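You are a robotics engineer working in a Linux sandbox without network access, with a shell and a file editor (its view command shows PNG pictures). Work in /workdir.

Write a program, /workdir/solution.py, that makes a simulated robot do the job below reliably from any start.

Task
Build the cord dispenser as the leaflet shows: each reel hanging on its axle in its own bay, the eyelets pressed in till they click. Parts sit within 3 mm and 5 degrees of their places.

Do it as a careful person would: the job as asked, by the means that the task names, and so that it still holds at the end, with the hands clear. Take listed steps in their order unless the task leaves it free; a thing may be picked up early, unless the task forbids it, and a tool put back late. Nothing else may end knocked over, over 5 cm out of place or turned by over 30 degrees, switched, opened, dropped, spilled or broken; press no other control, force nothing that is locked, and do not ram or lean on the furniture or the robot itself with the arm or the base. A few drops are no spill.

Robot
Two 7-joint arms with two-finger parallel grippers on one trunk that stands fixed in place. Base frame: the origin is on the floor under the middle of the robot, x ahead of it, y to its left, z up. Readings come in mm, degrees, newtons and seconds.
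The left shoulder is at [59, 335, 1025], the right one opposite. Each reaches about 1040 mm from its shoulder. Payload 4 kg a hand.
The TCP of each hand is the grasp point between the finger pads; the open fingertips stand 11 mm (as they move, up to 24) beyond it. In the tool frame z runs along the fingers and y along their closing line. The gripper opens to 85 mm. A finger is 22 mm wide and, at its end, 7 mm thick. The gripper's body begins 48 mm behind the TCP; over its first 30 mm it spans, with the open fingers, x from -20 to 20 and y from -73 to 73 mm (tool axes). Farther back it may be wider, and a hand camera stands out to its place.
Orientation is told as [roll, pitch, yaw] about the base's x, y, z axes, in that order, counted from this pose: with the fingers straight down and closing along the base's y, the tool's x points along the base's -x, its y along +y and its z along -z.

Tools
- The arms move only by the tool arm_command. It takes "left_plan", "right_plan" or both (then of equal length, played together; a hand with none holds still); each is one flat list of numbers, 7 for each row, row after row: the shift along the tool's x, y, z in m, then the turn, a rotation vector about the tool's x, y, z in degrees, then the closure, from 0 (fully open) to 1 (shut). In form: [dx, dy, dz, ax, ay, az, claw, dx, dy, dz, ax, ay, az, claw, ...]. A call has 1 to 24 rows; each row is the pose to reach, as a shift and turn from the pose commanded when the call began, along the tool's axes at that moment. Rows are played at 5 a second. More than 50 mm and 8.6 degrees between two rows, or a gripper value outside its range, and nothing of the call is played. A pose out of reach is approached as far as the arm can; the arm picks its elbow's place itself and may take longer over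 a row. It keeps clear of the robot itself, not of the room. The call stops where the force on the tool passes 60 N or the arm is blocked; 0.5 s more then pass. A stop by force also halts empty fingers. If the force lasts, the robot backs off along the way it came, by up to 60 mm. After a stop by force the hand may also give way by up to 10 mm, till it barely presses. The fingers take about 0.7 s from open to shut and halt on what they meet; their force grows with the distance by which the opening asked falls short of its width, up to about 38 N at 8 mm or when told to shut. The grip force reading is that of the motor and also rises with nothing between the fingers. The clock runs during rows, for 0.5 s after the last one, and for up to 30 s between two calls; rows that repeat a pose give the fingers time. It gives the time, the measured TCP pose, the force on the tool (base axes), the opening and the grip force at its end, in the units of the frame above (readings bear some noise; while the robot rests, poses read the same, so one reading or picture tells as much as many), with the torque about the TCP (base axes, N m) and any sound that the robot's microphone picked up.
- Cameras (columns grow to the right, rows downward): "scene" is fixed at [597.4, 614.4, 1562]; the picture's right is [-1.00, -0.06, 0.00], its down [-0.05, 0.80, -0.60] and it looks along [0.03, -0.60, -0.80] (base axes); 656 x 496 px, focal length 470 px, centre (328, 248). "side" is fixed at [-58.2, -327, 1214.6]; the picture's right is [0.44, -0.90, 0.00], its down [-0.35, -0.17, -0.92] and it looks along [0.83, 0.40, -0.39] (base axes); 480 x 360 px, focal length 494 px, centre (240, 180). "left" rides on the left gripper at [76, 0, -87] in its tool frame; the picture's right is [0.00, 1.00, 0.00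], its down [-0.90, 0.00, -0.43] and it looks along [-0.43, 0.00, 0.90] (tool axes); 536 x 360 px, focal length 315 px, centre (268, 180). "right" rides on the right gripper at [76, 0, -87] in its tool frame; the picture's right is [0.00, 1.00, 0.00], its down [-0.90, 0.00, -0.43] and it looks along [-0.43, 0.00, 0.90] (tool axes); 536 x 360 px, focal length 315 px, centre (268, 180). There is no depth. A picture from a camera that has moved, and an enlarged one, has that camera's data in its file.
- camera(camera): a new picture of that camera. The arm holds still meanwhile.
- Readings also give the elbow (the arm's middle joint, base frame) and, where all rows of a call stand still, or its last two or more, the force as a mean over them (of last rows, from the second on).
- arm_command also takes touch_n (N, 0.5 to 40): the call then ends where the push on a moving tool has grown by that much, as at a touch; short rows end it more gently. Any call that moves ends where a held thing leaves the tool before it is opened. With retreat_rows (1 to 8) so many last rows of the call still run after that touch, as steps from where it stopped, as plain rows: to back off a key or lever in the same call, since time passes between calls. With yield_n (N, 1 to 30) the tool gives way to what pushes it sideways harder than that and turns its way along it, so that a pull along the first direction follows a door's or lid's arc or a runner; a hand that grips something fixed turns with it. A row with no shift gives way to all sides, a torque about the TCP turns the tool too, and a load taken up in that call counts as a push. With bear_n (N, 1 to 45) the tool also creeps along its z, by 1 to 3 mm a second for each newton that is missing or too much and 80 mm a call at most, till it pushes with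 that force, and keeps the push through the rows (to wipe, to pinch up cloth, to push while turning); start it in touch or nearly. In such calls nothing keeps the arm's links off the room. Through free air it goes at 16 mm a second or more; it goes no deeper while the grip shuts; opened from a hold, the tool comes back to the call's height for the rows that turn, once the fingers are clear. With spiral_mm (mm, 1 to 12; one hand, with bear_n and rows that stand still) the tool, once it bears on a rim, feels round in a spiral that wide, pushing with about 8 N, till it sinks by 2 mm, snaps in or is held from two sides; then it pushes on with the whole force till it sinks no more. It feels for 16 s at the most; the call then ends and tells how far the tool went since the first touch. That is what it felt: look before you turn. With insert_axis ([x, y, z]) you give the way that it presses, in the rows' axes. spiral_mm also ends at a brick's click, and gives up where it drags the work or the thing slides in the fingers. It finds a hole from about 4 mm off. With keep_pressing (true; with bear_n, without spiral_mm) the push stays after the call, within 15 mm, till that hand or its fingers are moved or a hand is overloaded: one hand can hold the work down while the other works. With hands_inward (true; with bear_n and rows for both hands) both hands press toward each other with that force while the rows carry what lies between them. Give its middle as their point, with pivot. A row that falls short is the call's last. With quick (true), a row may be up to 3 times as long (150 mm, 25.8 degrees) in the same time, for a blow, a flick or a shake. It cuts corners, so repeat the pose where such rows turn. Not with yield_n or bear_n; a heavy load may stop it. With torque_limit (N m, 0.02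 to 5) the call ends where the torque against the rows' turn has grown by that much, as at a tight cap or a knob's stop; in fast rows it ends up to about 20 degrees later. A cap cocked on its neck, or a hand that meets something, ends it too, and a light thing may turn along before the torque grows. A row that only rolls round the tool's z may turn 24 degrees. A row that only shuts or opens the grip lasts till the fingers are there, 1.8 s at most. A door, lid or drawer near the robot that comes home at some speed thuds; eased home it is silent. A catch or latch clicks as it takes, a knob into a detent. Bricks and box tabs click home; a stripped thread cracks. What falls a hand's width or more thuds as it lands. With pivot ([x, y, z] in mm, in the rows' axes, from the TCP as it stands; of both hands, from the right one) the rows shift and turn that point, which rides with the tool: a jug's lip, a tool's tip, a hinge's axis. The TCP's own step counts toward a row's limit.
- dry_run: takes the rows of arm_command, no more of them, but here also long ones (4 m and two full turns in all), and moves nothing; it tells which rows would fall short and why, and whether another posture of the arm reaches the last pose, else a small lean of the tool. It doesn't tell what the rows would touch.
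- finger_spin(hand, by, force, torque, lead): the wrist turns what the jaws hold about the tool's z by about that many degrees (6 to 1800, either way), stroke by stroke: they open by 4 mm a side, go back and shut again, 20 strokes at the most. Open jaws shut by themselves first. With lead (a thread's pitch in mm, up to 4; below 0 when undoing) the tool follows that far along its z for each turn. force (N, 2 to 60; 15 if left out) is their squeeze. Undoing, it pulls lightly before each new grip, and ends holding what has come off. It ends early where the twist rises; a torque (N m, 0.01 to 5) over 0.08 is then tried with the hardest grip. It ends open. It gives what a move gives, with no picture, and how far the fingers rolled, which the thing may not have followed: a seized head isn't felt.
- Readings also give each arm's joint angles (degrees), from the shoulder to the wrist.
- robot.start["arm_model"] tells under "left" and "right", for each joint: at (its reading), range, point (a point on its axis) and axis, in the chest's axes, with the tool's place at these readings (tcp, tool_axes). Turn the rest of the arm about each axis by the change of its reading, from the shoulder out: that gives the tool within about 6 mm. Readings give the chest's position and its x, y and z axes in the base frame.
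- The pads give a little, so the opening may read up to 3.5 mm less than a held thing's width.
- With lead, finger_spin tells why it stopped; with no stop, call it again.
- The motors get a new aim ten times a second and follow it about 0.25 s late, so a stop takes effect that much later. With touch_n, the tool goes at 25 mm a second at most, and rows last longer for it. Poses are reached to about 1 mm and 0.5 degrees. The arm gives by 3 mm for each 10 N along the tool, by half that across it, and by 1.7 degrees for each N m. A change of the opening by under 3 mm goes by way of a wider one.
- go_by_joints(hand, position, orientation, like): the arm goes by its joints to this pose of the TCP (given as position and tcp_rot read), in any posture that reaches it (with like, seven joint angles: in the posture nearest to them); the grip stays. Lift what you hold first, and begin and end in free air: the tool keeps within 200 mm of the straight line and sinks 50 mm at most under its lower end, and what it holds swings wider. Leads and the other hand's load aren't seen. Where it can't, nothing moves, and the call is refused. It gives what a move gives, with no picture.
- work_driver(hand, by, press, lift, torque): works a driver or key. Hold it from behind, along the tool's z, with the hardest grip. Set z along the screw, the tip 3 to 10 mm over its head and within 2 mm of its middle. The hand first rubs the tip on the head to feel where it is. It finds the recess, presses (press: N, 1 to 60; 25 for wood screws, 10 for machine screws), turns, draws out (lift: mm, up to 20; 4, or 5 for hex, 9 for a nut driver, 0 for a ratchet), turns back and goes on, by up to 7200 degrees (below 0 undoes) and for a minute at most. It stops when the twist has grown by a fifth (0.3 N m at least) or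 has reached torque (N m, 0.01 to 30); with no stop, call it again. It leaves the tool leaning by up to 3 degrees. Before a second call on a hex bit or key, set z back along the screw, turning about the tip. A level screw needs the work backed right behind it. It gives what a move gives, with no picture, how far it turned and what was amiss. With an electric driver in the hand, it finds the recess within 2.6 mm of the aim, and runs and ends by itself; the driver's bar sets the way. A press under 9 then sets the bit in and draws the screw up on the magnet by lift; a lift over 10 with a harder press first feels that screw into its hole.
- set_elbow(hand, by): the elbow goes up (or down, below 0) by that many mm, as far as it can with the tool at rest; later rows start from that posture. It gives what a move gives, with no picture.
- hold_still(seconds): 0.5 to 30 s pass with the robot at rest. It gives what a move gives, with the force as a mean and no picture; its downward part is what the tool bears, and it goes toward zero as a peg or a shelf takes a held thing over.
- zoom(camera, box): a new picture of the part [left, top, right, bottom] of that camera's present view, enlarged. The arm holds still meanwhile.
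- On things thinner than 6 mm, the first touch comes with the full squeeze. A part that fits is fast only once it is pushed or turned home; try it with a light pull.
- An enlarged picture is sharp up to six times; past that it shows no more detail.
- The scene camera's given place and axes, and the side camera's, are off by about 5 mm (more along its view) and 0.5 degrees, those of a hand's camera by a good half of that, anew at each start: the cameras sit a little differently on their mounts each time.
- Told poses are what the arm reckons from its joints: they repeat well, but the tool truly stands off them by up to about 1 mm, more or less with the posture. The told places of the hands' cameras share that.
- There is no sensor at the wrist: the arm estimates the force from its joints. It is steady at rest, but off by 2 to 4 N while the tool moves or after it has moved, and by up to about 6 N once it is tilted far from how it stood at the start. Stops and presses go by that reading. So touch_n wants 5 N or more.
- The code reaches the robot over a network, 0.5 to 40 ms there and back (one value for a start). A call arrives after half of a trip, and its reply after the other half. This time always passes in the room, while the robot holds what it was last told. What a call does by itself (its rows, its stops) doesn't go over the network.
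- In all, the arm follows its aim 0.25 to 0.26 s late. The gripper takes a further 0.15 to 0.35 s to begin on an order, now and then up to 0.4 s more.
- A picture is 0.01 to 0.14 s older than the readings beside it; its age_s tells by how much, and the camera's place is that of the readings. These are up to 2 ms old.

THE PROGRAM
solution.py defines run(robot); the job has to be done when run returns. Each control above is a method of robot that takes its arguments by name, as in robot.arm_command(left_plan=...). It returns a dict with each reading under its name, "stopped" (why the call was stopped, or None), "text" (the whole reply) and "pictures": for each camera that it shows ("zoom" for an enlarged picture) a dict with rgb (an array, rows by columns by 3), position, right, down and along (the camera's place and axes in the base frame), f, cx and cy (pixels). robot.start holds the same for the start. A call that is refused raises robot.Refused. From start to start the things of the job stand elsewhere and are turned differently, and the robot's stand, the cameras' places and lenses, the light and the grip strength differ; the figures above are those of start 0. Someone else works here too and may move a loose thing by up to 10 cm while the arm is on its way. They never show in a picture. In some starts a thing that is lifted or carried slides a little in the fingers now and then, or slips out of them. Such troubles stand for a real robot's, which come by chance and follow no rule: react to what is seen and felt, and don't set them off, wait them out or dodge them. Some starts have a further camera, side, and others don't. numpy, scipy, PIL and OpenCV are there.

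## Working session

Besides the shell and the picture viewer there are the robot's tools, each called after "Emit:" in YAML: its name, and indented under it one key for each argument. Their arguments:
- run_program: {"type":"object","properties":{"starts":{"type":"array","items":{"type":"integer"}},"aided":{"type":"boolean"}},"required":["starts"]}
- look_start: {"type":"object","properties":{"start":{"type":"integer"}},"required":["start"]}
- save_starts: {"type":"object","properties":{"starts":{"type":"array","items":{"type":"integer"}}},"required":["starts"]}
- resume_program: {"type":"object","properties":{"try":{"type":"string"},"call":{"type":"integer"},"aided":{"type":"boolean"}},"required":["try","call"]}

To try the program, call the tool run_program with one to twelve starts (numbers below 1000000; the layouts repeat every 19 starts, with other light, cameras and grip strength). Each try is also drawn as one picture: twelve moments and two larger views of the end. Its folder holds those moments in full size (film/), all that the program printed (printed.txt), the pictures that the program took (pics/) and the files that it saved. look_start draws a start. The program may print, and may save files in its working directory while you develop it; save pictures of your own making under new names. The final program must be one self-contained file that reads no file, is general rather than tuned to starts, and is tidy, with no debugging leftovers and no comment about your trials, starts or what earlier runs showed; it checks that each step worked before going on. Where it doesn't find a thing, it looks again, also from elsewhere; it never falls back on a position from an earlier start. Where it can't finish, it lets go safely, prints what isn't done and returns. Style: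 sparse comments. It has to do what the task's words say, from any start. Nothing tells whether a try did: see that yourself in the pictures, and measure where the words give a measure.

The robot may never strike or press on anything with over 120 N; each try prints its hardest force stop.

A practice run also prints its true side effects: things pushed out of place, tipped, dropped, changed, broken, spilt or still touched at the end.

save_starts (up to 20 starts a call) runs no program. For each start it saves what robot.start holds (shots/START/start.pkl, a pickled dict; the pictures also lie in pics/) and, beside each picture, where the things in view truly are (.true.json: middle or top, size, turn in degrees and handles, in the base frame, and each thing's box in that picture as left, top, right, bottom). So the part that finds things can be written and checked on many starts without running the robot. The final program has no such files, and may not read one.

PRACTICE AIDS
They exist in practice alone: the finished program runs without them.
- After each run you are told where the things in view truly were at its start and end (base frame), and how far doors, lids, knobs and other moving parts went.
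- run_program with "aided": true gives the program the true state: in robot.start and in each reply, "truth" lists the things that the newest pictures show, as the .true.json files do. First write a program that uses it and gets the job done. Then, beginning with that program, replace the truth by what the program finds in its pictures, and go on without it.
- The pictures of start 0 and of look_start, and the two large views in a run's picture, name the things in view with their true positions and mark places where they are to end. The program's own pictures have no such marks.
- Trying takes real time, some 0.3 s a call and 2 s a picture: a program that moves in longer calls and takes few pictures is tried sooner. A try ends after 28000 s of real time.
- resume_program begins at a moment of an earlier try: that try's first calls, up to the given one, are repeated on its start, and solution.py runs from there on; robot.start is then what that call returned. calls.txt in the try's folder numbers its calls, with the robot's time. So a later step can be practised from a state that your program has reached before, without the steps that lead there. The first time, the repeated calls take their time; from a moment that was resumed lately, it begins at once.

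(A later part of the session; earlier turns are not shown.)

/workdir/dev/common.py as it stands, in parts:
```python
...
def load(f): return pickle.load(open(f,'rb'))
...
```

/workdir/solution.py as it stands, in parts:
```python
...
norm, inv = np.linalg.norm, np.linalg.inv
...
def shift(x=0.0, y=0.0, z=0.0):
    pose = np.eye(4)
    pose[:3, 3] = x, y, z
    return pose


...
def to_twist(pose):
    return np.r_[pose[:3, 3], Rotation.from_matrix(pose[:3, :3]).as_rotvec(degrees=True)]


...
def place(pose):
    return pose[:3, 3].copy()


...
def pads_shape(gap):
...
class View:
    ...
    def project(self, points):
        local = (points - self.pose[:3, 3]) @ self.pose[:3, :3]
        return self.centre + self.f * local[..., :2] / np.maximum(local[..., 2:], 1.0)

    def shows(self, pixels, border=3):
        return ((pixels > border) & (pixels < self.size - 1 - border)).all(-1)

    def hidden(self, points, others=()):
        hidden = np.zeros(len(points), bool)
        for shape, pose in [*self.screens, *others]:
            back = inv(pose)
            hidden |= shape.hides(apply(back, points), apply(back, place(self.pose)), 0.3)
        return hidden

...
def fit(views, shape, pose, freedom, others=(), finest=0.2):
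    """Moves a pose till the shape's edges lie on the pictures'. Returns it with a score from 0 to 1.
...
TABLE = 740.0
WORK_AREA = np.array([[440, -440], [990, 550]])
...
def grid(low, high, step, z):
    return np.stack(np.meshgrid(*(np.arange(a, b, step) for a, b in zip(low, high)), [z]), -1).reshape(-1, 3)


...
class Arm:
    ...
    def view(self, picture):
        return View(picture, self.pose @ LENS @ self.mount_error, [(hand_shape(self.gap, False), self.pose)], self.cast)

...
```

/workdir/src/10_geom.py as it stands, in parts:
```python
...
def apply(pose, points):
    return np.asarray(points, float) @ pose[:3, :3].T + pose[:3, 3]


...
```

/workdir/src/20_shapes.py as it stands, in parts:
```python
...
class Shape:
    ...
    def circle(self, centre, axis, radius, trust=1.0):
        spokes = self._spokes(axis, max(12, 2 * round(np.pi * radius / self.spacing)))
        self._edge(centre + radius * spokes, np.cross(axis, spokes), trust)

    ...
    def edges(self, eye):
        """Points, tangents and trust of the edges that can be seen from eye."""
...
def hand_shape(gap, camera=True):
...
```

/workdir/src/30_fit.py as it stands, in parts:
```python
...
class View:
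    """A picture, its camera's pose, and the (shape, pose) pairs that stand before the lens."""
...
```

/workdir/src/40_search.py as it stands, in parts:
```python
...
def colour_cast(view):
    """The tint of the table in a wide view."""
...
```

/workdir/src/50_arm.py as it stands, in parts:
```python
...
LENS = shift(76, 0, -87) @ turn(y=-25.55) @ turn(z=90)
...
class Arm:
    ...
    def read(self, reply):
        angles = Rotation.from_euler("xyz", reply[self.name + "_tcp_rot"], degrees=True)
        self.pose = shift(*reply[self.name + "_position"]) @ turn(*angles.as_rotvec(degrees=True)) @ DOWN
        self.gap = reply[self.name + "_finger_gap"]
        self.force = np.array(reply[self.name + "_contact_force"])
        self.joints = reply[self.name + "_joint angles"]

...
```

```bash
cd /workdir; sed -n 330,700p src/60_job.py
```

```text
    def reach_down(self, part, grasp):
        arm, goal = self.arm, part.pose @ grasp.pose
        arm.trim()
        arm.feel(goal, 8, 5)
        if arm.pose[2, 3] > goal[2, 3] + 3:
            self.bench.blocked.append(goal)
            arm.move(raised(arm.pose, 30))
            raise self.bench.lose(part, "cannot be reached by the fingers")

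    def centre_axle(self, reel, grasp):
        """Centres the reel between the fingers, then the axle, whose length proves that it is there."""
        arm = self.arm
        self.reach_down(reel, grasp)
        arm.grip(grasp.width - 2)
        arm.grip(OPEN)
        self.reach_down(reel, pinch(0, (0, 0, 0), 63, 7, np.degrees(np.arcsin(grasp.pose[0, 2]))))
        arm.grip(58)
        length = arm.gap
        dbg('  squeeze', arm.gap)
        arm.grip(reel.opening(grasp))
        arm.move(raised(reel.pose @ grasp.pose, 3), 8)
        if length < 61.3:
            self.bench.threaded.remove(reel.name)
            self.bench.last_seen["axle"] = place(reel.pose)
            raise self.bench.lose(reel, "has no axle in it")

    def pick(self, part, plan, mounting=False):
        if not plan.arm:
            raise self.bench.lose(part, "cannot be grasped where it lies")
        self.use(plan.arm)
        arm, grasp, part.pose = plan.arm, plan.grasp, plan.start
        self.hover(part, grasp)
        if mounting and part.shape is REEL:
            self.centre_axle(part, grasp)
        self.reach_down(part, grasp)
        arm.grip(0)
        lag = to_twist(inv(arm.pose) @ part.pose @ grasp.pose)
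        dbg('  gap', arm.gap, arm.force, lag)
        if abs(arm.gap - grasp.width + 1) > (3 if grasp.exact else 8):
            self.bench.blocked.append(part.pose @ grasp.pose)
            arm.grip(max(arm.gap, grasp.width) + part.how.spare)
            arm.move(raised(arm.aim, 30))
            raise self.bench.lose(part, "was not between the fingers")
        self.held, self.grasp, self.tries_in_hand = part, grasp, 0
        self.in_hand = from_twist(lag * (1, 0, 1, 0, 1, 0)) @ inv(grasp.pose)
        arm.move(raised(arm.aim, 14), 5)

    def touch(self, goal):
        """Sets the shut fingertips lightly on something."""
        self.travel(raised(goal, 45))
        self.arm.grip(0)
        self.arm.settle(raised(goal, 12))
        self.arm.feel(raised(goal, -6), 5, 2)

    def drag(self, part):
        """Draws a part to where it can be grasped, with the shut fingertips bearing on its top."""
        bench, skin, hand = self.bench, apply(part.pose, part.shape.skin), hand_shape(0).skin
        top = apply(part.pose, part.kind.inner).mean(0)
        top[2] = skin[norm((skin - top) * LEVEL, axis=1) < 12, 2].max()
        poses = [pinch(0, top, 0, -abs(lean) / 8, lean, yaw).pose for lean in LEANS[::3] for yaw in range(0, 360, 15)]
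        holds = sorted(((arm.effort(pose), arm, pose) for pose in poses for arm in self.arms
                        if arm.effort(pose) < np.inf and bench.room(apply(pose, hand), part) > -2), key=first)
        ways = [length * turn(z=yaw)[:3, 0] for length in (11, 20, 35, 55, 90) for yaw in range(0, 360, 20)]
        tightest = min(bench.room(skin + 2 * Z, part), 0) - 1
        for way in sorted(ways, key=lambda way: norm(way) + way[0] / 2):
            steps = np.linspace(0 * way, way, 6)
            if bench.room(np.vstack(skin + 2 * Z + steps[:, None]), part) < tightest:
                continue
            free = ((arm, pose) for _, arm, pose in holds if arm.strain(shift(*way) @ pose) < np.inf
                    and bench.room(np.vstack(apply(pose, hand) + steps[:, None]), part) > -2)
            arm, pose = next(free, (None, None))
            if arm and self.can_grasp(part, shift(*0.8 * way) @ part.pose, 12):
                dbg(' drag', part.name, arm.name, way, lean_of(pose))
                self.use(arm)
                self.travel(self.overhead(pose))
                arm.grip(0)
                self.touch(pose)
                arm.push(4)
                arm.feel(shift(*way) @ arm.aim, 14)
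                return arm.move(self.overhead(raised(arm.aim, 20)), 10)
        return None

    def let_go(self):
        self.check_hold()
        self.held = None
        self.arm.grip(self.arm.gap + 9)

    def set_down(self, pose=None):
        """Sets the held part down at pose, or else wherever that is easiest."""
        part, arm, bench = self.held, self.arm, self.bench
        if pose is None:
            options = [(extra, *bench.easiest(arm, part, station, inv(self.in_hand), self.grasp.width + 8))
                       for extra, station in zip(*bench.stations(part))]
            pose = min(options, key=lambda option: option[0] + min(option[1], 99))[2]
        self.carry(pose @ inv(self.in_hand))
        arm.move(raised(pose @ inv(self.in_hand), 25), 20)
        with contextlib.suppress(Setback):
            self.see_held()
        if self.held:
            arm.settle(raised(pose @ inv(self.in_hand), 13))
            arm.feel(raised(pose @ inv(self.in_hand), -0.5), 6, 2)
            self.let_go()
            arm.move(arm.aim @ shift(z=-35), 8)
            bench.lose(part, "has been set down")
            if any(alike(pose, home, 3) for home in bench.homes[part.name]):
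                bench.add(part.kind, pose)

    # ------------------------------------------------------------ mounting

    def line_up(self, end):
        """Brings the held part just above where it engages. end is its seat's pose in the base's frame."""
        part, arm, bench = self.held, self.arm, self.bench
        self.carry(bench.base @ end @ inv(self.in_hand))
        for looks, height in enumerate((15, 5, 2, 2, 2)):
            view = arm.look()
            self.see_held(view)
            if not self.see_base([view], (0,) if looks else range(-60, 61, 12)):
                self.find_base()
                raise Setback("the base was not where it had been")
            sideways = part.way_to(bench.base @ end, LEVEL)
            dbg('  off', sideways, to_twist(inv(bench.base @ end) @ part.pose))
            arm.trim()
            arm.move(raised(bench.base @ end @ inv(self.in_hand), part.how.entry + height), 3 if looks else 20)
            if looks > 1 and sideways < 1.5:
                return

    def lower(self, end):
        """Lowers the held part into its seat; where it sits on a rim, it tries a little to each side."""
        part, arm = self.held, self.arm
        for nudge in ((0, 0), (-2, 0), (2, 0), (0, 1.7), (0, -1.7)):
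            goal = self.bench.base @ shift(*nudge) @ end @ inv(self.in_hand)
            if any(nudge):
                arm.settle(raised(goal, part.how.entry + 2))
            for _ in range(2):
                free = arm.force  # dbg
                arm.feel(raised(goal, 1 if part.shape is REEL else -1.5), 7 if part.shape is REEL else 10, 1.5)
                self.check_hold()
                dbg('  down', nudge, to_twist(inv(self.bench.base @ end) @ part.pose), arm.force - free)
                if arm.pose[2, 3] < goal[2, 3] + part.how.engaged:
                    return
            arm.move(raised(arm.pose, part.how.entry + 3), 4)
            if self.see_held() > 3:
                break
        raise Setback(f"the {part.name} does not go in")

    def bear_down(self, force, clicks):
        """Presses harder step by step, up to force or till more clicks are heard than so far."""
        arm, free = self.arm, self.arm.force
        for _ in range(force // 3):
            if arm.force[2] - free[2] < force and arm.clicks == clicks:
                arm.push(4)
                dbg('  push', place(arm.pose), arm.force - free)
        arm.move(arm.pose, 4)

    def press_home(self, part, clicks):
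        """Presses on the top of a part with the shut fingertips."""
        arm, top = self.arm, apply(part.pose, (0, 0, part.shape.corners[:, 2].max()))
        poses = [pinch(0, top, 0, -abs(lean) / 8, lean, heading(self.bench.base) + yaw).pose
                 for lean in LEANS for yaw in range(0, 360, 180 if part.shape is CHEEK else 30)]
        goal = min(poses, key=lambda pose: arm.effort(pose) - 3 * self.bench.room(
            apply(pose, hand_shape(0).skin), part, within=3))
        self.touch(goal)
        self.bear_down(25 if part.shape is EYELET else 8, clicks)
        arm.move(raised(goal, 60), 20)
        arm.grip(40)

    def is_seated(self, part, end, within=3.0):
        """Looks whether a part is in its seat; if in doubt, from further sides too."""
        views = [self.arm.look()]
        while True:
            self.see_base(views)
            seat = self.bench.base @ end
            freedom = np.array([1.5, 1.5, 2.5, 1.5, 1.5, 1]) * part.kind.telling
            part.pose, score = max((fit(views, part.shape, raised(seat, height), freedom, self.bench.things(part))
                                    for height in (0, part.how.entry)), key=second)
            dbg('  result', score, to_twist(inv(seat) @ part.pose), part.way_to(seat))
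            if score > part.kind.good and part.way_to(seat) < within:
                return True
            if len(views) == 3:
                return False
            views.append(self.view_of(place(seat), 230, views))

    def put(self, end):
        part, arm, bench = self.held, self.arm, self.bench
        self.line_up(end)
        clicks = arm.clicks
        self.lower(end)
        if part.shape is not REEL:
            self.bear_down(25 if part.shape is EYELET else 4, clicks)
        self.let_go()
        arm.move(raised(arm.aim, 50), 20)
        if part.shape is EYELET:
            if arm.clicks == clicks:
                self.press_home(part, clicks)
            home = arm.clicks > clicks or self.is_seated(part, end, 1.4)
        else:
            home = self.is_seated(part, end)
            if not home and part.shape is not REEL and part.way_to(bench.base @ end, LEVEL) < 4:
                self.press_home(part, self.arm.clicks)
                home = self.is_seated(part, end)
        if not home:
            raise bench.lose(part, "has not gone home")
        bench.set_seat(part, min(STEPS[part.name], key=lambda seat: norm(seat - place(end))))

    def thread(self, reel):
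        """Pushes the held axle through a reel where it lies. A reel that gives way shows that the axle missed."""
        axle, arm, bench = self.held, self.arm, self.bench
        reel.pose = bench.easiest(arm, axle, reel.pose, self.grasp.pose, 18)[1]

        def goal(y, z):
            return reel.pose @ shift(0, y, z) @ inv(self.in_hand)

        def push_to(y, z):
            start = place(arm.pose)
            arm.trim()
            arm.feel(goal(y, z), 8, 3)
            dbg('  in', to_twist(inv(reel.pose) @ arm.pose @ self.in_hand))
            self.check_hold()
            return self.see_part(reel, arm.look(), False, (place(arm.pose) - start) * LEVEL)

        self.carry(goal(-68, 0))
        arm.move(goal(-64, 14), 12)
        self.see_held()
        self.see_part(reel, arm.look(), False)
        arm.move(goal(-60, 0), 5)
        try:
            for z in (0, 1.6, -1.6):
                arm.settle(goal(-56.5, z))
                if push_to(-49.5, z) < 1.5:
                    break
            else:
                raise Setback(f"the axle does not find the bore of the {reel.name}")
            home, z, lowest = reel.pose, z - 0.5, z - 2
            for y in (-39, -27, -15, -2):
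                while (given := push_to(y, z)) > 2.5:
                    # A reel that rides on the axle is drawn back and let down on its rack.
                    push_to(y - 2 * given, z)
                    if z < lowest or reel.way_to(home, LEVEL) > 8:
                        raise Setback(f"the axle pushes the {reel.name} away")
                    z -= 1
                    arm.move(raised(arm.aim, -1), 3)
        except Setback:
            if not self.held:
                bench.threaded.add(reel.name)
                bench.last_seen[reel.name] = place(reel.pose)
            arm.move(goal(-65, np.clip(z, -2, 0)), 5)
            raise
        self.let_go()
        bench.parts.remove(axle)
        bench.threaded.add(reel.name)
        arm.move(goal(-15, 2), 8)

    def tuck_in(self, reel):
        """Looks whether an axle sticks out of a reel; if so, pushes it in with the side of the shut fingers."""
        bench, views = self.bench, []
        for _ in range(2):
            self.view_of(place(reel.pose), 230, views)
            views.append(self.arm.look(apply(reel.pose, REEL.corners * (1, 3.5, 1))))
        offset = axle_offset(views, reel.pose, bench.things())
        dbg('  tuck', offset)
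        facing = reel.pose @ turn(z=180 * (offset > 0))
        outward = shift(*(offset + 7 * np.sign(offset)) * reel.pose[:3, 1])
        goals = [facing @ pinch(0, (0, -44, 0), 0, 5, 0, yaw, tilt).pose
                 for yaw in (-90, 90) for tilt in both_ways(0, 15, 30, 45)]
        goals = [goal for goal in goals
                 if all(bench.room(apply(pose, hand_shape(0).skin), reel) > 2 for pose in (goal, outward @ goal))]
        cost, arm, goal = min(((arm.effort(goal) + 2 * (arm is not self.arm), arm, goal)
                               for arm in self.arms for goal in goals), key=first, default=(np.inf, None, None))
        if abs(offset) > 7 and cost < np.inf:
            bench.threaded.add(reel.name)
            self.use(arm)
            self.travel(self.overhead(outward @ goal))
            arm.grip(0)
            arm.move(raised(outward @ goal, 45), 20)
            for pose in (outward @ goal, goal):
                arm.feel(pose, 8, 4)
            arm.move(self.overhead(arm.aim), 10)

    def prepare_reel(self, reel):
        """Takes a step towards a reel that lies ready with its axle in it. True if it does already."""
        bench = self.bench
        cradled = lies_like(raised(reel.kind.rests[0], bench.table), reel.pose, 3)
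        roomy = bench.room(apply(reel.pose, REEL.skin * (1.2, 2.6, 1)), reel, floor=False) > 1
        handy = cradled or reel.name in bench.threaded and roomy and reel.pose[2, 2] > 0.99
        if not handy and self.rearrange(reel, []):
            return False
        if bench.last_seen.pop(reel.name, None) is not None:
            self.tuck_in(reel)
        if reel.name in bench.threaded:
            return True
        self.search("axle")
        self.fetch("axle", [reel.pose])
        self.thread(reel)
        return False

    def prepare(self, part):
        """Does what a part needs before it is fetched. True if it is to be fetched now."""
        for seat in self.bench.open_seats(part.name) if part.shape is EYELET else ():
            if norm(place(part.pose) - apply(self.bench.base, seat)) < 5 and part.pose[2, 2] > 0.9:
                self.press_home(part, self.arm.clicks)
                if not self.is_seated(part, shift(*seat)):
                    raise self.bench.lose(part, "has not gone home")
                self.bench.set_seat(part, seat)
                return False
        return part.shape is not REEL or self.prepare_reel(part)

    def advance(self, name):
        """Mounts one part of a sort, or takes a step towards that."""
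        bench = self.bench
        if self.held:
            self.check_hold()
            self.tries_in_hand += 1
            if self.tries_in_hand > 3 or self.held.name != name or not self.grasp.exact:
                return self.set_down()
        elif not self.prepare(self.search(name)[-1]):
            return None
        seats = [bench.base @ shift(*seat) for seat in bench.open_seats(name)]
        if not self.held:
            return self.put(inv(bench.base) @ self.fetch(name, seats))
        cost, end = min((bench.easiest(self.arm, self.held, seat, inv(self.in_hand), self.grasp.width + 8)
                         for seat in seats), key=first)
        return self.put(inv(bench.base) @ end) if cost < np.inf else self.set_down()

    def mount(self, name):
        """Mounts one part of a sort, trying again after setbacks."""
        count, troubles = len(self.bench.open_seats(name)), Counter()
        for _ in range(24):
            try:
                self.advance(name)
            except Setback as setback:
                dbg('SETBACK', setback)
                troubles[str(setback)] += 1
                if troubles[str(setback)] > 5:
                    raise
            if len(self.bench.open_seats(name)) < count:
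                return
        raise Setback(f"the {name} cannot be taken to its place")

    def withdraw(self):
        """Sets down what is still held, if need be straight below, and takes the hand out of the way."""
        for attempt in range(4):
            with contextlib.suppress(Setback):
                if self.held and attempt < 2:
                    self.set_down()
                elif self.held:
                    self.arm.feel(raised(self.arm.aim, self.bench.table - self.arm.aim[2, 3]), 6, 5)
                    self.let_go()
                return self.park()
        return print("The hand could not be taken clear.")


def run(robot):
    job = Job(robot)
    try:
        job.survey()
        for name in STEPS:
            while job.bench.open_seats(name):
                job.mount(name)
    except Setback as setback:
        print(f"Giving up: {setback}. Not mounted:",
              ", ".join(name for name in STEPS for _ in job.bench.open_seats(name)))
    job.withdraw()
```

```bash
cd /workdir; ls shots | tr '\n' ' '; cat > /tmp/c.py <<'E'
import pickle,glob,sys
sys.path.insert(0,'/workdir')
from solution import *
class R: pass
for s in sorted(glob.glob('shots/*/start.pkl'), key=lambda p:int(p.split('/')[1])):
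    r=R(); r.start=pickle.load(open(s,'rb'))
    out=[]
    for n in ('left','right'):
        a=Arm(r,n); v=a.view(r.start['pictures'][n])
        p=grid(*WORK_AREA,10,TABLE); p=p[v.shows(v.project(p))&~v.hidden(p)]
        out.append(f"{n} {np.round(a.cast,3)} n={len(p)} at {np.round(place(a.pose))}")
    print(s.split('/')[1],*out)
E
timeout 200 python3 /tmp/c.py 2>&1 | tail -50
```

```text
0 1 10 11 12 13 14 15 16 17 18 2 3 4 403 408 5 6 7 8 9 0 left [0.054 0.042] n=2902 at [ 508.  192. 1023.] right [0.017 0.006] n=2847 at [ 427. -171. 1070.]
1 left [-0.034  0.019] n=3177 at [ 482.  252. 1074.] right [0.022 0.055] n=2535 at [ 523. -146.  996.]
2 left [-0.044 -0.014] n=3057 at [ 407.  213. 1083.] right [-0.071 -0.04 ] n=2524 at [ 519. -159. 1000.]
3 left [-0.     0.043] n=3149 at [ 479.  256. 1072.] right [0.022 0.055] n=2091 at [ 500. -213.  984.]
4 left [0.019 0.039] n=2879 at [ 503.  204. 1024.] right [-0.024  0.   ] n=2872 at [ 494. -228. 1065.]
5 left [0.042 0.064] n=3220 at [ 491.  236. 1072.] right [0.045 0.046] n=2425 at [ 500. -213. 1016.]
6 left [0.03  0.075] n=3170 at [ 489.  237. 1063.] right [-0.034  0.002] n=2832 at [ 499. -215. 1047.]
7 left [0.019 0.012] n=2257 at [494. 226. 986.] right [0.015 0.008] n=2713 at [ 506. -199. 1033.]
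8 left [0.05 0.04] n=2501 at [ 486.  243. 1011.] right [0.029 0.048] n=2824 at [ 501. -211. 1044.]
9 left [-0.025 -0.002] n=2238 at [499. 214. 980.] right [ 0.002 -0.001] n=2739 at [ 516. -169. 1020.]
10 left [0.014 0.002] n=3236 at [ 433.  155. 1074.] right [-0.021 -0.027] n=2670 at [ 501. -212. 1032.]
11 left [0.06  0.067] n=2715 at [ 474.  265. 1037.] right [0.021 0.019] n=2266 at [ 516. -170.  983.]
12 left [0.022 0.022] n=3077 at [ 425.  177. 1068.] right [-0.007  0.016] n=3131 at [ 442. -127. 1077.]
13 left [0.031 0.043] n=2786 at [ 495.  224. 1026.] right [-0.02   0.011] n=2914 at [ 512. -181. 1043.]
14 left [0.037 0.067] n=3117 at [ 467.  279. 1078.] right [0.011 0.041] n=2696 at [ 521. -153. 1011.]
15 left [ 0.024 -0.004] n=2325 at [484. 245. 996.] right [-0.032 -0.053] n=2323 at [ 517. -164.  984.]
16 left [-0.018 -0.016] n=3001 at [ 474.  267. 1061.] right [-0.046 -0.01 ] n=2703 at [ 493. -228. 1042.]
17 left [0.067 0.072] n=2407 at [ 487.  241. 1000.] right [-0.022  0.023] n=3023 at [ 444. -122. 1064.]
18 left [-0.011  0.016] n=2399 at [487. 242. 999.] right [0.005 0.   ] n=2683 at [ 443. -122. 1042.]
403 left [0.015 0.034] n=3064 at [ 490.  233. 1050.] right [0.044 0.052] n=2097 at [ 498. -217.  985.]
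408 left [-0.005  0.015] n=408 at [385. 674. 987.] right [0.015 0.033] n=2618 at [ 498. -219. 1030.]
```

```bash
cd /workdir; d=runs/028_start408; ls $d; ls $d/pics | head -40; head -40 $d/calls.txt | cut -c1-160; python3 - <<'E'
import pickle
s=pickle.load(open('shots/408/start.pkl','rb'))
for k in s:
    if k not in('pictures','arm_model','text'): print(k,s[k])
E
```

```text
calls.txt
film
film.png
pics
printed.txt
solution.py
000_left.json
000_left.png
000_right.json
000_right.png
000_scene.json
000_scene.png
000_side.json
000_side.png
001_zoom.json
001_zoom.png
002_zoom.json
002_zoom.png
003_zoom.json
003_zoom.png
004_zoom.json
004_zoom.png
011_right.json
011_right.png
013_right.json
013_right.png
016_right.json
016_right.png
018_right.json
018_right.png
022_left.json
022_left.png
024_left.json
024_left.png
027_left.json
027_left.png
029_left.json
029_left.png
032_left.json
032_left.png
036_left.json
036_left.png
039_left.json
039_left.png
042_left.json
042_left.png
1 0.1 s zoom
2 0.1 s zoom
3 0.6 s zoom
4 0.6 s zoom
5 5.5 s arm_command
6 10.0 s arm_command
7 10.9 s arm_command
8 12.5 s arm_command
9 12.5 s camera
10 14.4 s arm_command
11 14.4 s camera
12 16.3 s arm_command
13 16.3 s camera
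14 17.9 s arm_command
15 17.9 s camera
16 21.2 s arm_command
17 23.4 s arm_command
18 23.4 s camera
19 25.2 s arm_command
20 25.3 s camera
21 57.0 s arm_command
22 57.0 s camera
23 61.2 s arm_command
24 61.2 s camera
25 67.5 s arm_command
26 67.5 s camera
27 75.3 s arm_command
28 76.2 s arm_command
29 76.2 s camera
30 107.7 s arm_command
31 107.7 s camera
32 114.0 s arm_command
33 114.0 s camera
34 123.2 s arm_command
35 123.2 s camera
36 134.2 s arm_command
37 134.2 s camera
38 140.1 s arm_command
39 140.1 s camera
40 147.1 s arm_command
stopped None
time_s 0.0
left_position [384.7, 674.5, 986.8]
left_tcp_rot [0.0, 0.0, 0.0]
left_contact_force [0.0, 0.0, 0.0]
left_moment [0.0, 0.0, 0.0]
left_finger_gap 85.1
left_grip_force 0.0
left_joint angles [-49.4, 25.3, -3.8, 85.1, 1.7, 69.7, -134.6]
left_elbow [172.9, 470.0, 1405.0]
right_position [497.9, -219.0, 1030.4]
right_tcp_rot [0.1, -0.2, -0.1]
right_contact_force [0.0, 0.0, 0.0]
right_moment [0.0, 0.0, 0.0]
right_finger_gap 85.1
right_grip_force 0.1
right_joint angles [-22.7, 32.6, -62.3, 82.9, 28.9, 81.5, 140.1]
right_elbow [262.0, -424.0, 1381.9]
chest position [0.2, -0.2, 1024.7]
chest axes [[1.0, 0.0, 0.0], [0.0, 1.0, 0.0], [0.0, 0.0, 1.0]]
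```

```bash
cd /workdir; cat src/30_fit.py; sed -n 175,310p src/40_search.py; cat dev/pp.py
```

```text
# ---------------------------------------------------------------- matching shapes to pictures

class View:
    """A picture, its camera's pose, and the (shape, pose) pairs that stand before the lens."""

    def __init__(self, picture, pose, screens=(), cast=(0, 0)):
        self.rgb = np.asarray(picture["rgb"])
        self.image = cv2.GaussianBlur(np.log(self.rgb.astype(np.float32) + 40) * 130, (0, 0), 0.8)
        self.pose, self.screens, self.cast, self.maps = pose, list(screens), cast, {}
        self.f, self.centre = picture["f"], np.array([picture["cx"], picture["cy"]]) - 0.5
        self.size = np.array(self.rgb.shape[1::-1])

    def project(self, points):
        local = (points - self.pose[:3, 3]) @ self.pose[:3, :3]
        return self.centre + self.f * local[..., :2] / np.maximum(local[..., 2:], 1.0)

    def shows(self, pixels, border=3):
        return ((pixels > border) & (pixels < self.size - 1 - border)).all(-1)

    def hidden(self, points, others=()):
        hidden = np.zeros(len(points), bool)
        for shape, pose in [*self.screens, *others]:
            back = inv(pose)
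            hidden |= shape.hides(apply(back, points), apply(back, place(self.pose)), 0.3)
        return hidden

    def steps(self, pixels, along, reach):
        """Offsets and strengths of the six strongest colour steps across each edge point."""
        across = np.column_stack([-along[:, 1], along[:, 0]])
        offsets = np.arange(-reach - 2, reach + 3)
        profile = 0
        for slide in (-2, -1, 0, 1, 2):
            at = ((pixels + slide * along)[:, None] + offsets[:, None] * across[:, None]).astype(np.float32)
            profile = profile + cv2.remap(self.image, at, None, cv2.INTER_LINEAR,
                                          borderMode=cv2.BORDER_REPLICATE) / 5
        change = (profile[:, 2:] - profile[:, :-2]) / 2
        grey = change.mean(2)
        slope = np.sqrt(grey ** 2 + 3 * ((change - grey[..., None]) ** 2).sum(2))
        before, here, after = slope[:, :-2], slope[:, 1:-1], slope[:, 2:]
        strength = np.where((here >= before) & (here > after) & (here > 1.2), here, 0)
        exact = offsets[2:-2] + 0.5 * (after - before) / np.maximum(2 * here - before - after, 1e-3)
        best = np.argsort(-strength, 1)[:, :6]
        strength = np.take_along_axis(strength, best, 1)
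        return np.where(strength > 0, np.take_along_axis(exact, best, 1), 1e3), strength


class Match:
    """The edges of a shape at a pose, paired with the colour steps near them in one view."""

    def __init__(self, view, shape, pose, reach, others):
        eye = place(view.pose)
        local, tangents, trust = shape.edges(apply(inv(pose), eye))
        points = apply(pose, local)
        pixels = view.project(points)
        along = view.project(apply(pose, local + tangents)) - pixels
        scale = view.f / np.maximum((points - eye) @ view.pose[:3, 2], 1.0)
        keep = view.shows(pixels) & (norm(along, axis=1) > 0.25 * scale) & ~view.hidden(points, others)
        self.view, self.local, self.pixels = view, local[keep], pixels[keep]
        self.trust, self.scale = trust[keep], scale[keep]
        along = unit(along[keep])
        self.across = np.column_stack([-along[:, 1], along[:, 0]])
        if keep.any():
            span = int(np.clip(reach * np.median(self.scale), 3, 110))
            self.offsets, strength = view.steps(self.pixels, along, span)
            self.merit = strength ** 2 / (strength ** 2 + 9) * np.sqrt(
                strength / np.maximum(strength.max(1, keepdims=True), 1e-6))

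    def drift(self, pose):
        return ((self.view.project(apply(pose, self.local)) - self.pixels) * self.across).sum(1)

    def misses(self, pose, slack):
        """For each point, the way in mm to its likeliest step and how well that step agrees."""
        miss = (self.offsets - self.drift(pose)[:, None]) / self.scale[:, None]
        slack = np.maximum(slack, 0.8 / self.scale) + 0.5 * (1 - self.trust)
        agree = self.merit * np.exp(-0.5 * (miss / slack[:, None]) ** 2)
        best = agree.argmax(1)[:, None]
        return np.take_along_axis(miss, best, 1)[:, 0], np.take_along_axis(agree, best, 1)[:, 0]

    def slopes(self, pose):
        moved = np.column_stack([self.drift(pose @ nudge) for nudge in NUDGES])
        return (moved - self.drift(pose)[:, None]) / (0.01 * self.scale[:, None])

    def votes(self, pose, twists, slack):
        """How well each of many small moves of the pose would agree with the steps."""
        bins = np.arange(-40, 41) * slack / 2
        misses = (self.offsets / self.scale[:, None])[..., None] - bins
        table = (self.merit[..., None] * np.exp(-0.5 * np.minimum((misses / slack) ** 2, 50))).max(1)
        index = np.clip(np.rint(self.slopes(pose) @ twists.T * 2 / slack) + 40, 0, 80).astype(int)
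        return self.trust @ np.take_along_axis(table, index, 1)


NUDGES = [from_twist(row) for row in 0.01 * np.eye(6)]
SCATTER = np.vstack([np.zeros(6), np.random.default_rng(0).normal(size=(2500, 6))])


def rating(agree, trust, across):
    """How well edges agree, from 0 to 1: overall, and those of the direction that agrees least."""
    overall, angles = agree @ trust / (trust.sum() + 3), np.arange(8) * np.pi / 8
    weights = trust[:, None] * (across @ np.array([np.cos(angles), np.sin(angles)])) ** 8
    return np.sqrt(overall * np.min((agree @ weights + 1.5 * overall) / (weights.sum(0) + 1.5)))


def fit(views, shape, pose, freedom, others=(), finest=0.2):
    """Moves a pose till the shape's edges lie on the pictures'. Returns it with a score from 0 to 1.

    freedom tells how far the pose may plausibly be off, along and about its own axes.
    """
    start, freedom = pose, np.maximum(freedom, 1e-4)
    stiffness = np.diag(1 / freedom ** 2)
    levers = np.sqrt((shape.points ** 2).sum(1).mean() - (shape.points ** 2).mean(0))
    spread = np.hypot(freedom[:3].max(), (np.radians(freedom[3:]) * levers).max())
    for stage, slack in enumerate(np.geomspace(max(spread / 3, 0.5), finest, 4)[[0, 0, 1, 2, 3]]):
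        matches = [Match(view, shape, pose, 3 * slack if stage else 3 * spread, others) for view in views]
        matches = [m for m in matches if len(m.local) > 5]
        if not matches:
            return start, 0.0
        if stage == 0:
            votes = sum(m.votes(pose, SCATTER * freedom, slack) for m in matches)
            pose = pose @ from_twist(freedom * SCATTER[np.argmax(votes * (1 - 0.004 * (SCATTER ** 2).sum(1)))])
            continue
        trust = np.concatenate([m.trust for m in matches])
        noise = np.concatenate([np.hypot(slack, 0.5 / m.scale) for m in matches])
        slopes = np.vstack([m.slopes(pose) for m in matches])
        for _ in range(4):
            miss, agree = (np.concatenate(c) for c in zip(*(m.misses(pose, slack) for m in matches)))
            weighted = slopes.T * (agree * trust / noise ** 2)
            pull = weighted @ miss - stiffness @ to_twist(inv(start) @ pose)
            pose = pose @ from_twist(np.linalg.solve(weighted @ slopes + stiffness, pull))
    return pose, rating(agree, trust, np.vstack([m.across for m in matches]))


def nearest_fit(trials, guess):
    """The best of several fits; of nearly equal ones, that nearest to the guess."""
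    return max(trials, key=lambda trial: trial[1] - 0.005 * norm(place(trial[0]) - place(guess)))

                continue
            points, tangents, _ = kind.shape.edges(apply(inv(pose), eye))
            every = len(points) // 50 + 1
            ends = [apply(pose, points[::every] + k * tangents[::every]) for k in (0, 1)]
            along = view.project(ends[1]) - view.project(ends[0])
            bins = np.rint(np.arctan2(along[:, 0], -along[:, 1]) * 8 / np.pi).astype(int) % 8
            score = sum(sample(view, edges[k], ends[0][bins == k] + spots[likely, None], 0.2).sum(1)
                        for k in set(bins)) * share[likely] / len(bins)
            for _ in range(3):
                best = score.argmax()
                guess = shift(*spots[likely[best]]) @ pose
                found.append((score[best] * handiness(guess), guess))
                score = score * (norm(spots[likely] - spots[likely[best]], axis=1) > 14)
    return [pose for score, pose in sorted(found, key=first, reverse=True) if score > 0.15]


def alike(a, b, apart):
    return norm(place(a) - place(b)) < apart and np.abs(np.abs(a[:3, :3].T @ b[:3, :3]) - np.eye(3)).max() < 0.5


def distinct(poses, apart, count):
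    kept = []
    for pose in poses:
        near = [other for other in kept if norm(place(pose) - place(other)) < 2.5 * apart]
        if len(near) < 4 and not any(alike(pose, other, apart) for other in near):
            kept.append(pose)
        if len(kept) == count:
            break
    return kept


def freedom_at(pose, across, along, tilt, spin, axis=Z):
    """Spreads across and along an axis, and of turns off it and about it, told in a pose's own axes."""
    share = (axis @ pose[:3, :3]) ** 2
    return np.r_[across + (along - across) * share, tilt + (spin - tilt) * share]


def match(views, kind, pose, freedom, others=()):
    """Fits a part's edges; the score also counts its colour."""
    pose, score = fit(views, kind.shape, pose, freedom * kind.telling, others, finest=0.5)
    score *= min(1, 1.2 * colour_share(views, kind, pose, others))
    if kind.shape is AXLE:
        score *= np.mean([rod_likeness(view, pose) for view in views])
    return pose, score


def rod_likeness(view, pose, stretch=range(-25, 26, 5)):
    """Tells an axle from other pale strips: it is shaded across its width, and that ends where it should."""
    across = np.linspace(-3, 3, 7)[:, None, None] * unit(np.cross(pose[:3, 1], place(view.pose) - place(pose)))
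    lines = np.array([np.median(sample(view, view.image[..., 1], apply(pose, np.outer(ys, Y)) + across), axis=1)
                      for ys in (stretch, range(-44, -35, 2), range(36, 45, 2))])
    inside, *beyond = lines - lines.mean(1, keepdims=True)
    goes_on = np.clip(max(beyond @ inside) / (inside @ inside + 1), 0, 1)
    return (1 - 0.6 * goes_on) * np.clip(np.ptp(inside) / 32, 0.4, 1.1)


def axle_offset(views, reel, others):
    """How far along a reel's axis an axle stands off its middle; 0 if none is seen to stick out."""
    best = (0.3, 0)
    for side, offset in itertools.product((-1, 1), range(4, 52, 5)):
        guess = reel @ turn(z=90 - 90 * side) @ shift(0, offset, -1.5)
        pose, score = fit(views, AXLE, guess, np.array([0.7, 2.5, 1, 2, 0, 1.5]), others, finest=0.5)
        score *= max(rod_likeness(view, pose, range(25 - offset, 29)) for view in views)
        best = max(best, (score, apply(inv(reel), place(pose))[1]))
        dbg('   off', side * offset, score, apply(inv(reel), place(pose))[1]) if score > .2 else 0
    return best[1]


def on_rack(view, pose):
    """Whether there is wood to be seen beside an axle."""
    points = apply(pose, [[(e * x, y, -15) for x in (12, 16, 20) for y in (-8, 0, 8)] for e in (-1, 1)])
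    return sample(view, colour_map(view, "wood"), points).mean(1).max() > 0.3


def label_shows(views, base):
    """Whether the brass label is on the face that this pose of the base takes for the front."""
    points = apply(base, [(-70, y, z) for y in range(-30, 31, 5) for z in range(2, 19, 2)])
    return any(sample(view, colour_map(view, "brass"), points).reshape(13, -1).max(1).mean() > 0.15
               for view in views if unit(apply(inv(base), place(view.pose)) + 70 * X)[0] < -0.1)


def occupied(kind, pose, others):
    points = apply(pose, kind.inner)
    return any(np.mean(shape.distance(apply(inv(at), points)) < 1) > 0.25
               for shape, at in others if norm(place(at) - place(pose)) < 200)


def clearance(points, others, within):
    """How far the points stay from the other things, up to within."""
    for shape, at in others:
        local = apply(inv(at), points)
        local = local[((local > shape.corners.min(0) - within) & (local < shape.corners.max(0) + within)).all(1)]
        if len(local):
            within = min(within, shape.distance(local).min())
    return within


def can_lie(kind, pose, table, others):
    """Whether a part can stay at a pose: as it lies by itself, or against another thing."""
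    return not occupied(kind, pose, others) and (any(lies_like(shift(z=table) @ rest, pose, 5) for rest in kind.rests)
                                                 or clearance(apply(pose, kind.shape.skin), others, 8) < 7)


def candidates(view, kind, rests, table, others, count, area=WORK_AREA):
    """The best guesses at a part that suit the other things, if any are given."""
    poses = (pose for pose in guesses(view, kind, rests, table, area)[:3000]
             if not others or can_lie(kind, pose, table, others))
    return distinct(poses, 9, count)


def in_sight(view, kind, pose, others):
    """How wholly a view shows a part, from 0 to 1."""
    shown = 1 - view.hidden(apply(pose, kind.inner), others).mean()
    framed = view.shows(view.project(apply(pose, kind.shape.skin))).mean()
    return min(1, shown + 0.3 * (kind.shape is not AXLE)) * framed ** 3


def detect(views, kind, rests, table, others=(), count=8):
    """(score, pose) of what looks like the part in all the views that show its place, best first."""
    found = []
    for view in views:
        for guess in candidates(view, kind, rests, table, others, count):
            freedom = freedom_at(guess, 2, *((3, 3) if rests is kind.odd_rests else (0.5, 0.2)), 2)
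            pose, score = match([view], kind, guess, freedom, others)
            score *= in_sight(view, kind, pose, others)
            if kind.shape is AXLE and len(rests) == 1:
                score *= 1.3 if on_rack(view, pose) else 0.5
            if score > kind.good:
                score = np.mean([score] + [match([other], kind, pose, freedom, others)[1] for other in views
                                           if other is not view and in_sight(other, kind, pose, others) > 0.9])
            found.append((score * handiness(pose), pose))
    return sorted(found, key=first, reverse=True)
import sys,glob,cv2,numpy as np
ims=[]
for a in sys.argv[2:]:
    f=glob.glob(f'/workdir/runs/{sys.argv[1]}/pics/{int(a):03d}_*.png')[0];im=cv2.imread(f);cv2.putText(im,a,(4,20),0,.7,(255,0,255),2);ims.append(im)
h=max(i.shape[0] for i in ims);w=max(i.shape[1] for i in ims);cols=3
M=np.zeros((h*((len(ims)+cols-1)//cols),w*cols,3),np.uint8)
for k,i in enumerate(ims): M[k//cols*h:k//cols*h+i.shape[0],k%cols*w:k%cols*w+i.shape[1]]=i
cv2.imwrite('/workdir/pics/a.png',cv2.resize(M,None,fx=.8,fy=.8,interpolation=cv2.INTER_AREA))
```

```bash
cd /workdir; python3 dev/pp.py 028_start408 1 2 11 13 16 18 22 24 27; cat runs/028_start408/pics/001_zoom.json; echo; cat > /tmp/c2.py <<'E'
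import pickle,glob,sys,json
sys.path.insert(0,'/workdir')
from solution import *
class R: pass
def pic(run,n):
    f=glob.glob(f'runs/{run}/pics/{n:03d}_*.png')[0]
    j=json.load(open(f[:-4]+'.json')); j['rgb']=cv2.imread(f)[...,::-1].copy(); return j
for st in (408,403):
  r=R(); r.start=pickle.load(open(f'shots/{st}/start.pkl','rb'))
  for n,ks in (('left',(1,2)),('right',(3,4))):
    a=Arm(r,n); it=iter(ks)
    views=[a.view(pic(f'028_start{st}',k)) for k in ks]
    for v in views: v.screens=[]
    pads=pads_shape(a.gap)
    tr=sorted((fit(views, pads, a.pose @ shift(*offset), (1.7, 1.7, 1.7, 0.2, 0.2, 0.2), finest=0.05) for offset in itertools.product((-5, 0, 5), repeat=3)), key=lambda t:-t[1])
    for p,s in tr[:3]: print(st,n,round(s,3),np.round(to_twist(inv(a.pose)@p),2))
E
timeout 200 python3 /tmp/c2.py 2>&1 | tail -30
```

```text
{"position": [307.7, 674.2, 1073.8], "right": [0.0001, 1.0, 0.0004], "down": [0.903, -0.0002, 0.4299], "along": [0.4299, 0.0003, -0.9029], "f": 634.2, "cx": 539.0, "cy": -2.0, "age_s": 0.109}
408 left 0.359 [ 7.43 -0.92 -0.88  0.09  0.   -0.13]
408 left 0.348 [ 7.43 -0.9   0.57  0.08  0.02 -0.11]
408 left 0.342 [ 4.15 -3.47 -6.14  0.16  0.07  0.09]
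408 right 0.767 [-2.34 -2.73  3.72  0.08 -0.2  -0.11]
408 right 0.766 [-2.34 -2.73  3.72  0.08 -0.2  -0.1 ]
408 right 0.765 [-2.34 -2.73  3.72  0.08 -0.2  -0.1 ]
403 left 0.82 [ 0.73  0.81 -3.55  0.17 -0.19 -0.15]
403 left 0.819 [ 0.73  0.81 -3.54  0.17 -0.19 -0.15]
403 left 0.819 [ 0.73  0.81 -3.55  0.17 -0.19 -0.14]
403 right 0.78 [ 1.27  0.73 -4.43 -0.1   0.06  0.03]
403 right 0.78 [ 1.27  0.73 -4.43 -0.1   0.06  0.03]
403 right 0.78 [ 1.27  0.73 -4.43 -0.1   0.06  0.04]
```

View /workdir/pics/a.png

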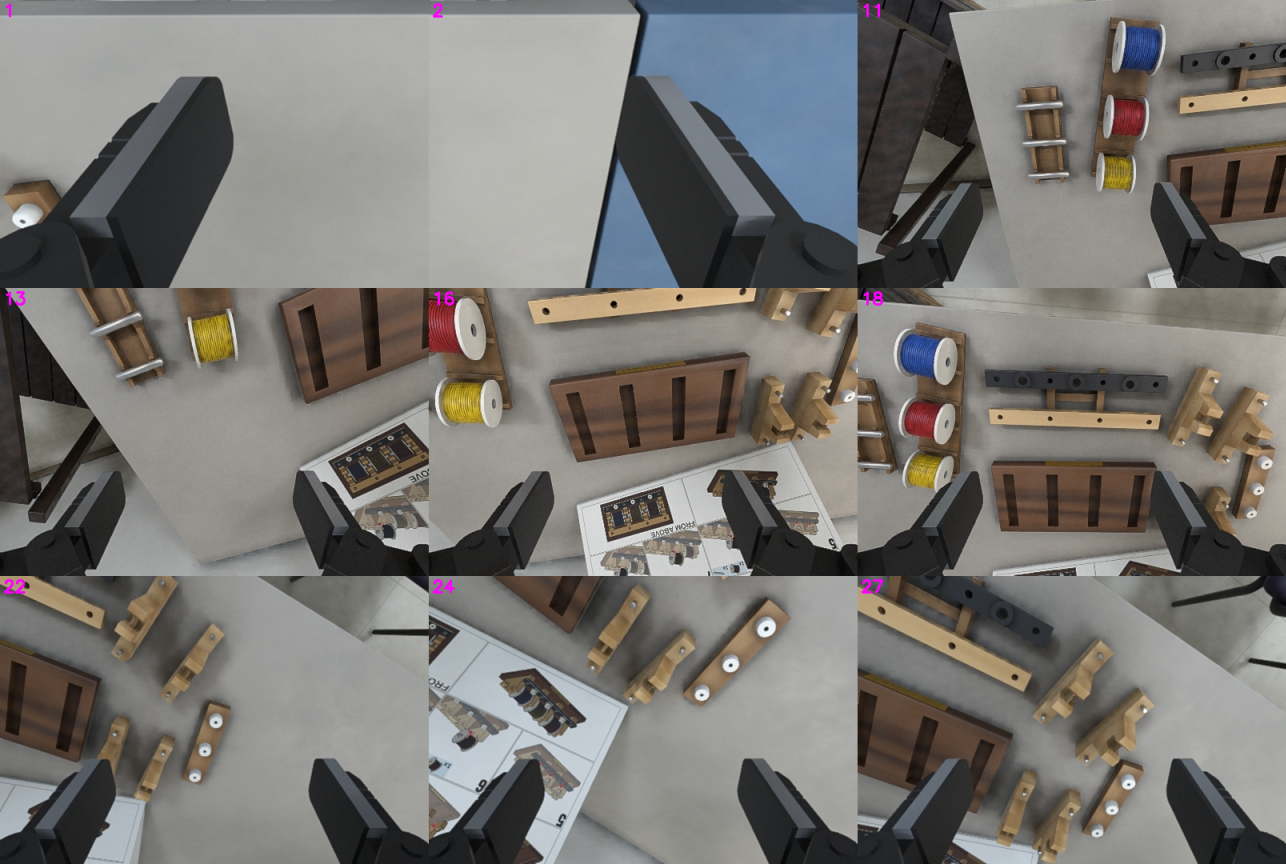

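```bash
cd /workdir; cat > /tmp/c3.py <<'E'
exec(open('/tmp/c2.py').read().split('for st in')[0])
import time
st=408
r=R(); r.start=pickle.load(open(f'shots/{st}/start.pkl','rb'))
a=Arm(r,'left')
views=[a.view(pic(f'028_start{st}',k)) for k in (1,2)]
for v in views: v.screens=[]
pads=pads_shape(a.gap)
t=time.time()
tr=sorted((fit(views, pads, a.pose @ shift(*offset), (1.7, 1.7, 1.7, 0.2, 0.2, 0.2), finest=0.05) for offset in itertools.product((-15,-10,-5, 0, 5,10,15), repeat=3)), key=lambda t:-t[1])
print(time.time()-t)
for p,s in tr[:6]: print(st,round(s,3),np.round(to_twist(inv(a.pose)@p),2))
ims=[]
for v in views:
    im=v.rgb[...,::-1].copy()
    for pose,c in ((a.pose,(0,0,255)),(tr[0][0],(0,255,0))):
        l,_,_=pads.edges(apply(inv(pose),place(v.pose)))
        for p in v.project(apply(pose,l)): cv2.circle(im,tuple(int(round(x)) for x in p),1,c,-1)
    ims.append(im)
cv2.imwrite('pics/a.png',np.hstack(ims))
E
timeout 200 python3 /tmp/c3.py 2>&1 | tail -30; grep -n "def pads_shape" -A12 src/20_shapes.py
```

```text
4.503523349761963
408 0.726 [  7.42  -0.89 -10.34   0.07   0.07  -0.11]
408 0.725 [  7.42  -0.88 -10.33   0.07   0.07  -0.11]
408 0.724 [  7.42  -0.89 -10.33   0.07   0.08  -0.11]
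408 0.724 [  7.42  -0.89 -10.33   0.07   0.08  -0.11]
408 0.464 [  7.43  -0.89 -13.52   0.06   0.16  -0.12]
408 0.464 [  7.43  -0.89 -13.52   0.06   0.16  -0.12]
199:def pads_shape(gap):
200-    shape, tip = Shape(1.5), fingertip(gap)
201-    for e in (-1, 1):
202-        face, inner, outer = (e * (gap / 2 + d) for d in (0.15, 1.7, 6.8))
203-        for x, y in ((-11, face), (11, inner), (11, outer)):
204-            shape.line((x, y, tip - 37.4), (x, y, tip - 4))
205-        for x, z in ((11, tip - 37.4), (10.4, tip - 1.9)):
206-            shape.line((x, inner, z), (x, outer, z))
207-    return shape
208-
209-
210-@functools.lru_cache
211-def hand_shape(gap, camera=True):
```

View /workdir/pics/a.png

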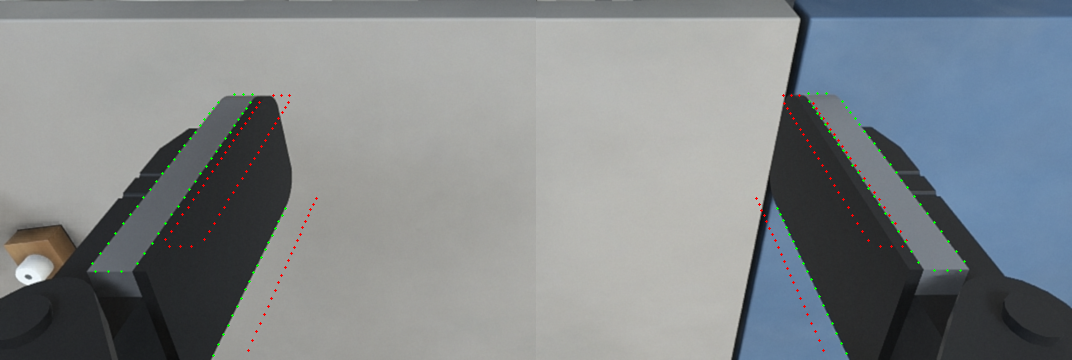

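```bash
cd /workdir; cat > /tmp/c4.py <<'E'
exec(open('/tmp/c2.py').read().split('for st in')[0])
import os
def vw(f):
    j=json.load(open(f[:-4]+'.json')); j['rgb']=cv2.imread(f)[...,::-1].copy()
    P=np.eye(4); P[:3,0]=j['right'];P[:3,1]=j['down'];P[:3,2]=j['along'];P[:3,3]=j['position']
    return View(j,P,[(hand_shape(85.3,False),P@inv(LENS))])
for d in sorted(glob.glob('runs/02[348]_*')):
    o=[]
    for n in ('left','right'):
        fs=sorted(glob.glob(d+f'/pics/*_{n}.png'),key=lambda f:int(os.path.basename(f).split('_')[0]))[:3 if n=='left' else 5]
        vs=[vw(f) for f in fs]
        c=[colour_cast(v) for v in vs]
        o.append(n[0]+' y=%4d '%place(vs[0].pose)[1]+' '.join('%3d,%3d'%tuple(1000*(x-c[0])) for x in c[1:]))
    print(d[5:],*o,sep=' | ')
E
timeout 400 python3 /tmp/c4.py 2>&1 | tail -40
```

```text
023_start300 | l y= 205   2,  1   2,  2 | r y=-180  -3, -4  -3, -2  13, 12   8,  5
023_start301 | l y= 252   1,  0   1,  0 | r y=-180  -1, -3  -3, -3  21, 14   9,  6
023_start302 | l y= 236   1,  0   1,  1 | r y=-180  -3, -5  -2, -1  10,  8   9,  7
023_start303 | l y= 178   1,  0   3,  0 | r y=-206   0, -3   1,  0   5,  5   2,  0
023_start304 | l y= 215   1,  1   1,  1 | r y=-210  -2, -3   0,  2  15, 16  12, 12
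023_start305 | l y= 319   0, -1   0, -1 | r y=-159  -2, -3   0,  2  10, 15  10, 13
023_start306 | l y= 205   1,  0   2, -1 | r y=-191  -1, -3  -1,  0  12,  8   7,  3
023_start307 | l y= 310   1,  1   2,  2 | r y=-194  -1, -1   0,  0  13, 12   9,  9
023_start308 | l y= 203   0,  0  -2, -2 | r y=-161   0, -1   0,  0   2,  3   3,  3
023_start309 | l y= 215   4,  3   5,  4 | r y=-119  -3, -4  -2, -2  14,  9  10,  7
023_start310 | l y= 306   0,  0  -2, -1 | r y=-205   0,  0   2,  1   4,  6   3,  2
023_start311 | l y= 196   1,  1   0,  1 | r y=-127  -5, -6  -2, -1  12,  7   9,  5
024_start15522 | l y= 290   0,  0   0,  0 | r y=-168  -1, -1   0,  0   7,  7   5,  5
024_start240714 | l y= 239   1,  1   3,  1 | r y=-154  -3, -3  -3, -1  12, 10   6,  4
024_start312 | l y= 201   2,  0   1,  1 | r y=-132  -2, -4  -1,  0   9,  7   7,  5
024_start313 | l y= 162   0, -2   0, -1 | r y=-189   0, -3   1,  0   3,  3   2,  0
024_start314 | l y= 169   2,  1   2,  2 | r y=-141  -3, -4   0,  0   5,  4   4,  4
024_start315 | l y= 229   2,  2   2,  2 | r y=-551   2,  1   2,  4  18, 16  13, 12
024_start316 | l y= 253   1, -1   0, -2 | r y=-210  -1, -3  -3, -2   7,  2   6,  2
024_start317 | l y= 165   2,  2   3,  2 | r y=-162  -3, -4   0,  0   9,  6   6,  5
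024_start318 | l y= 218   0, -2   0, -3 | r y=-140  -1, -2  -1, -1   3,  1   4,  1
024_start4071 | l y= 266   0,  1   0,  0 | r y=-181  -3, -2  -2, -1  13, 16  10, 11
024_start68093 | l y= 263   1,  0   1,  0 | r y=-211   0, -3  -1, -2  14, 16   6,  6
024_start903155 | l y= 296   1,  0   2,  2 | r y=-204  -1, -1   1,  1   9, 10   8,  8
028_start400 | l y= 219   2,  2   1,  2 | r y=-163  -6, -8  -2, -2  19, 21  13, 14
028_start401 | l y= 169   2,  1   2,  2 | r y=-222  -2, -3  -2, -2  12, 16   5,  6
028_start402 | l y= 204   2,  0   1,  0 | r y=-188  -2, -2  -2,  0   9,  2   6,  1
028_start403 | l y= 233   2,  0   1,  0 | r y=-215   0,  0   0,  1  17, 12  12,  8
028_start404 | l y= 225   2,  2   3,  2 | r y=-194  -2, -2  -1, -1  13,  9   8,  7
028_start405 | l y= 260   1,  0   2,  2 | r y=-211   0, -1   2,  0  15, 15  11, 10
028_start406 | l y= 266   1, -1   2,  0 | r y=-225  -2, -3   0,  1  13, 14   9,  9
028_start407 | l y= 200   2,  1   3,  2 | r y=-132  -4, -4  -2, -2  11,  7   7,  3
028_start408 | l y= 674   3,  2   4,  4 | r y=-218  -1, -2   1,  0   7,  5   6,  5
028_start409 | l y= 205   3,  4   3,  5 | r y=-240  -1, -1   3,  1  17, 17  13, 13
028_start410 | l y= 298   1,  1   2,  1 | r y=-143  -4, -5   0,  0  18, 18  10, 11
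028_start411 | l y= 277   0,  0   0,  0 | r y=-203   0, -3  -2, -2   6, 10   5,  5
```

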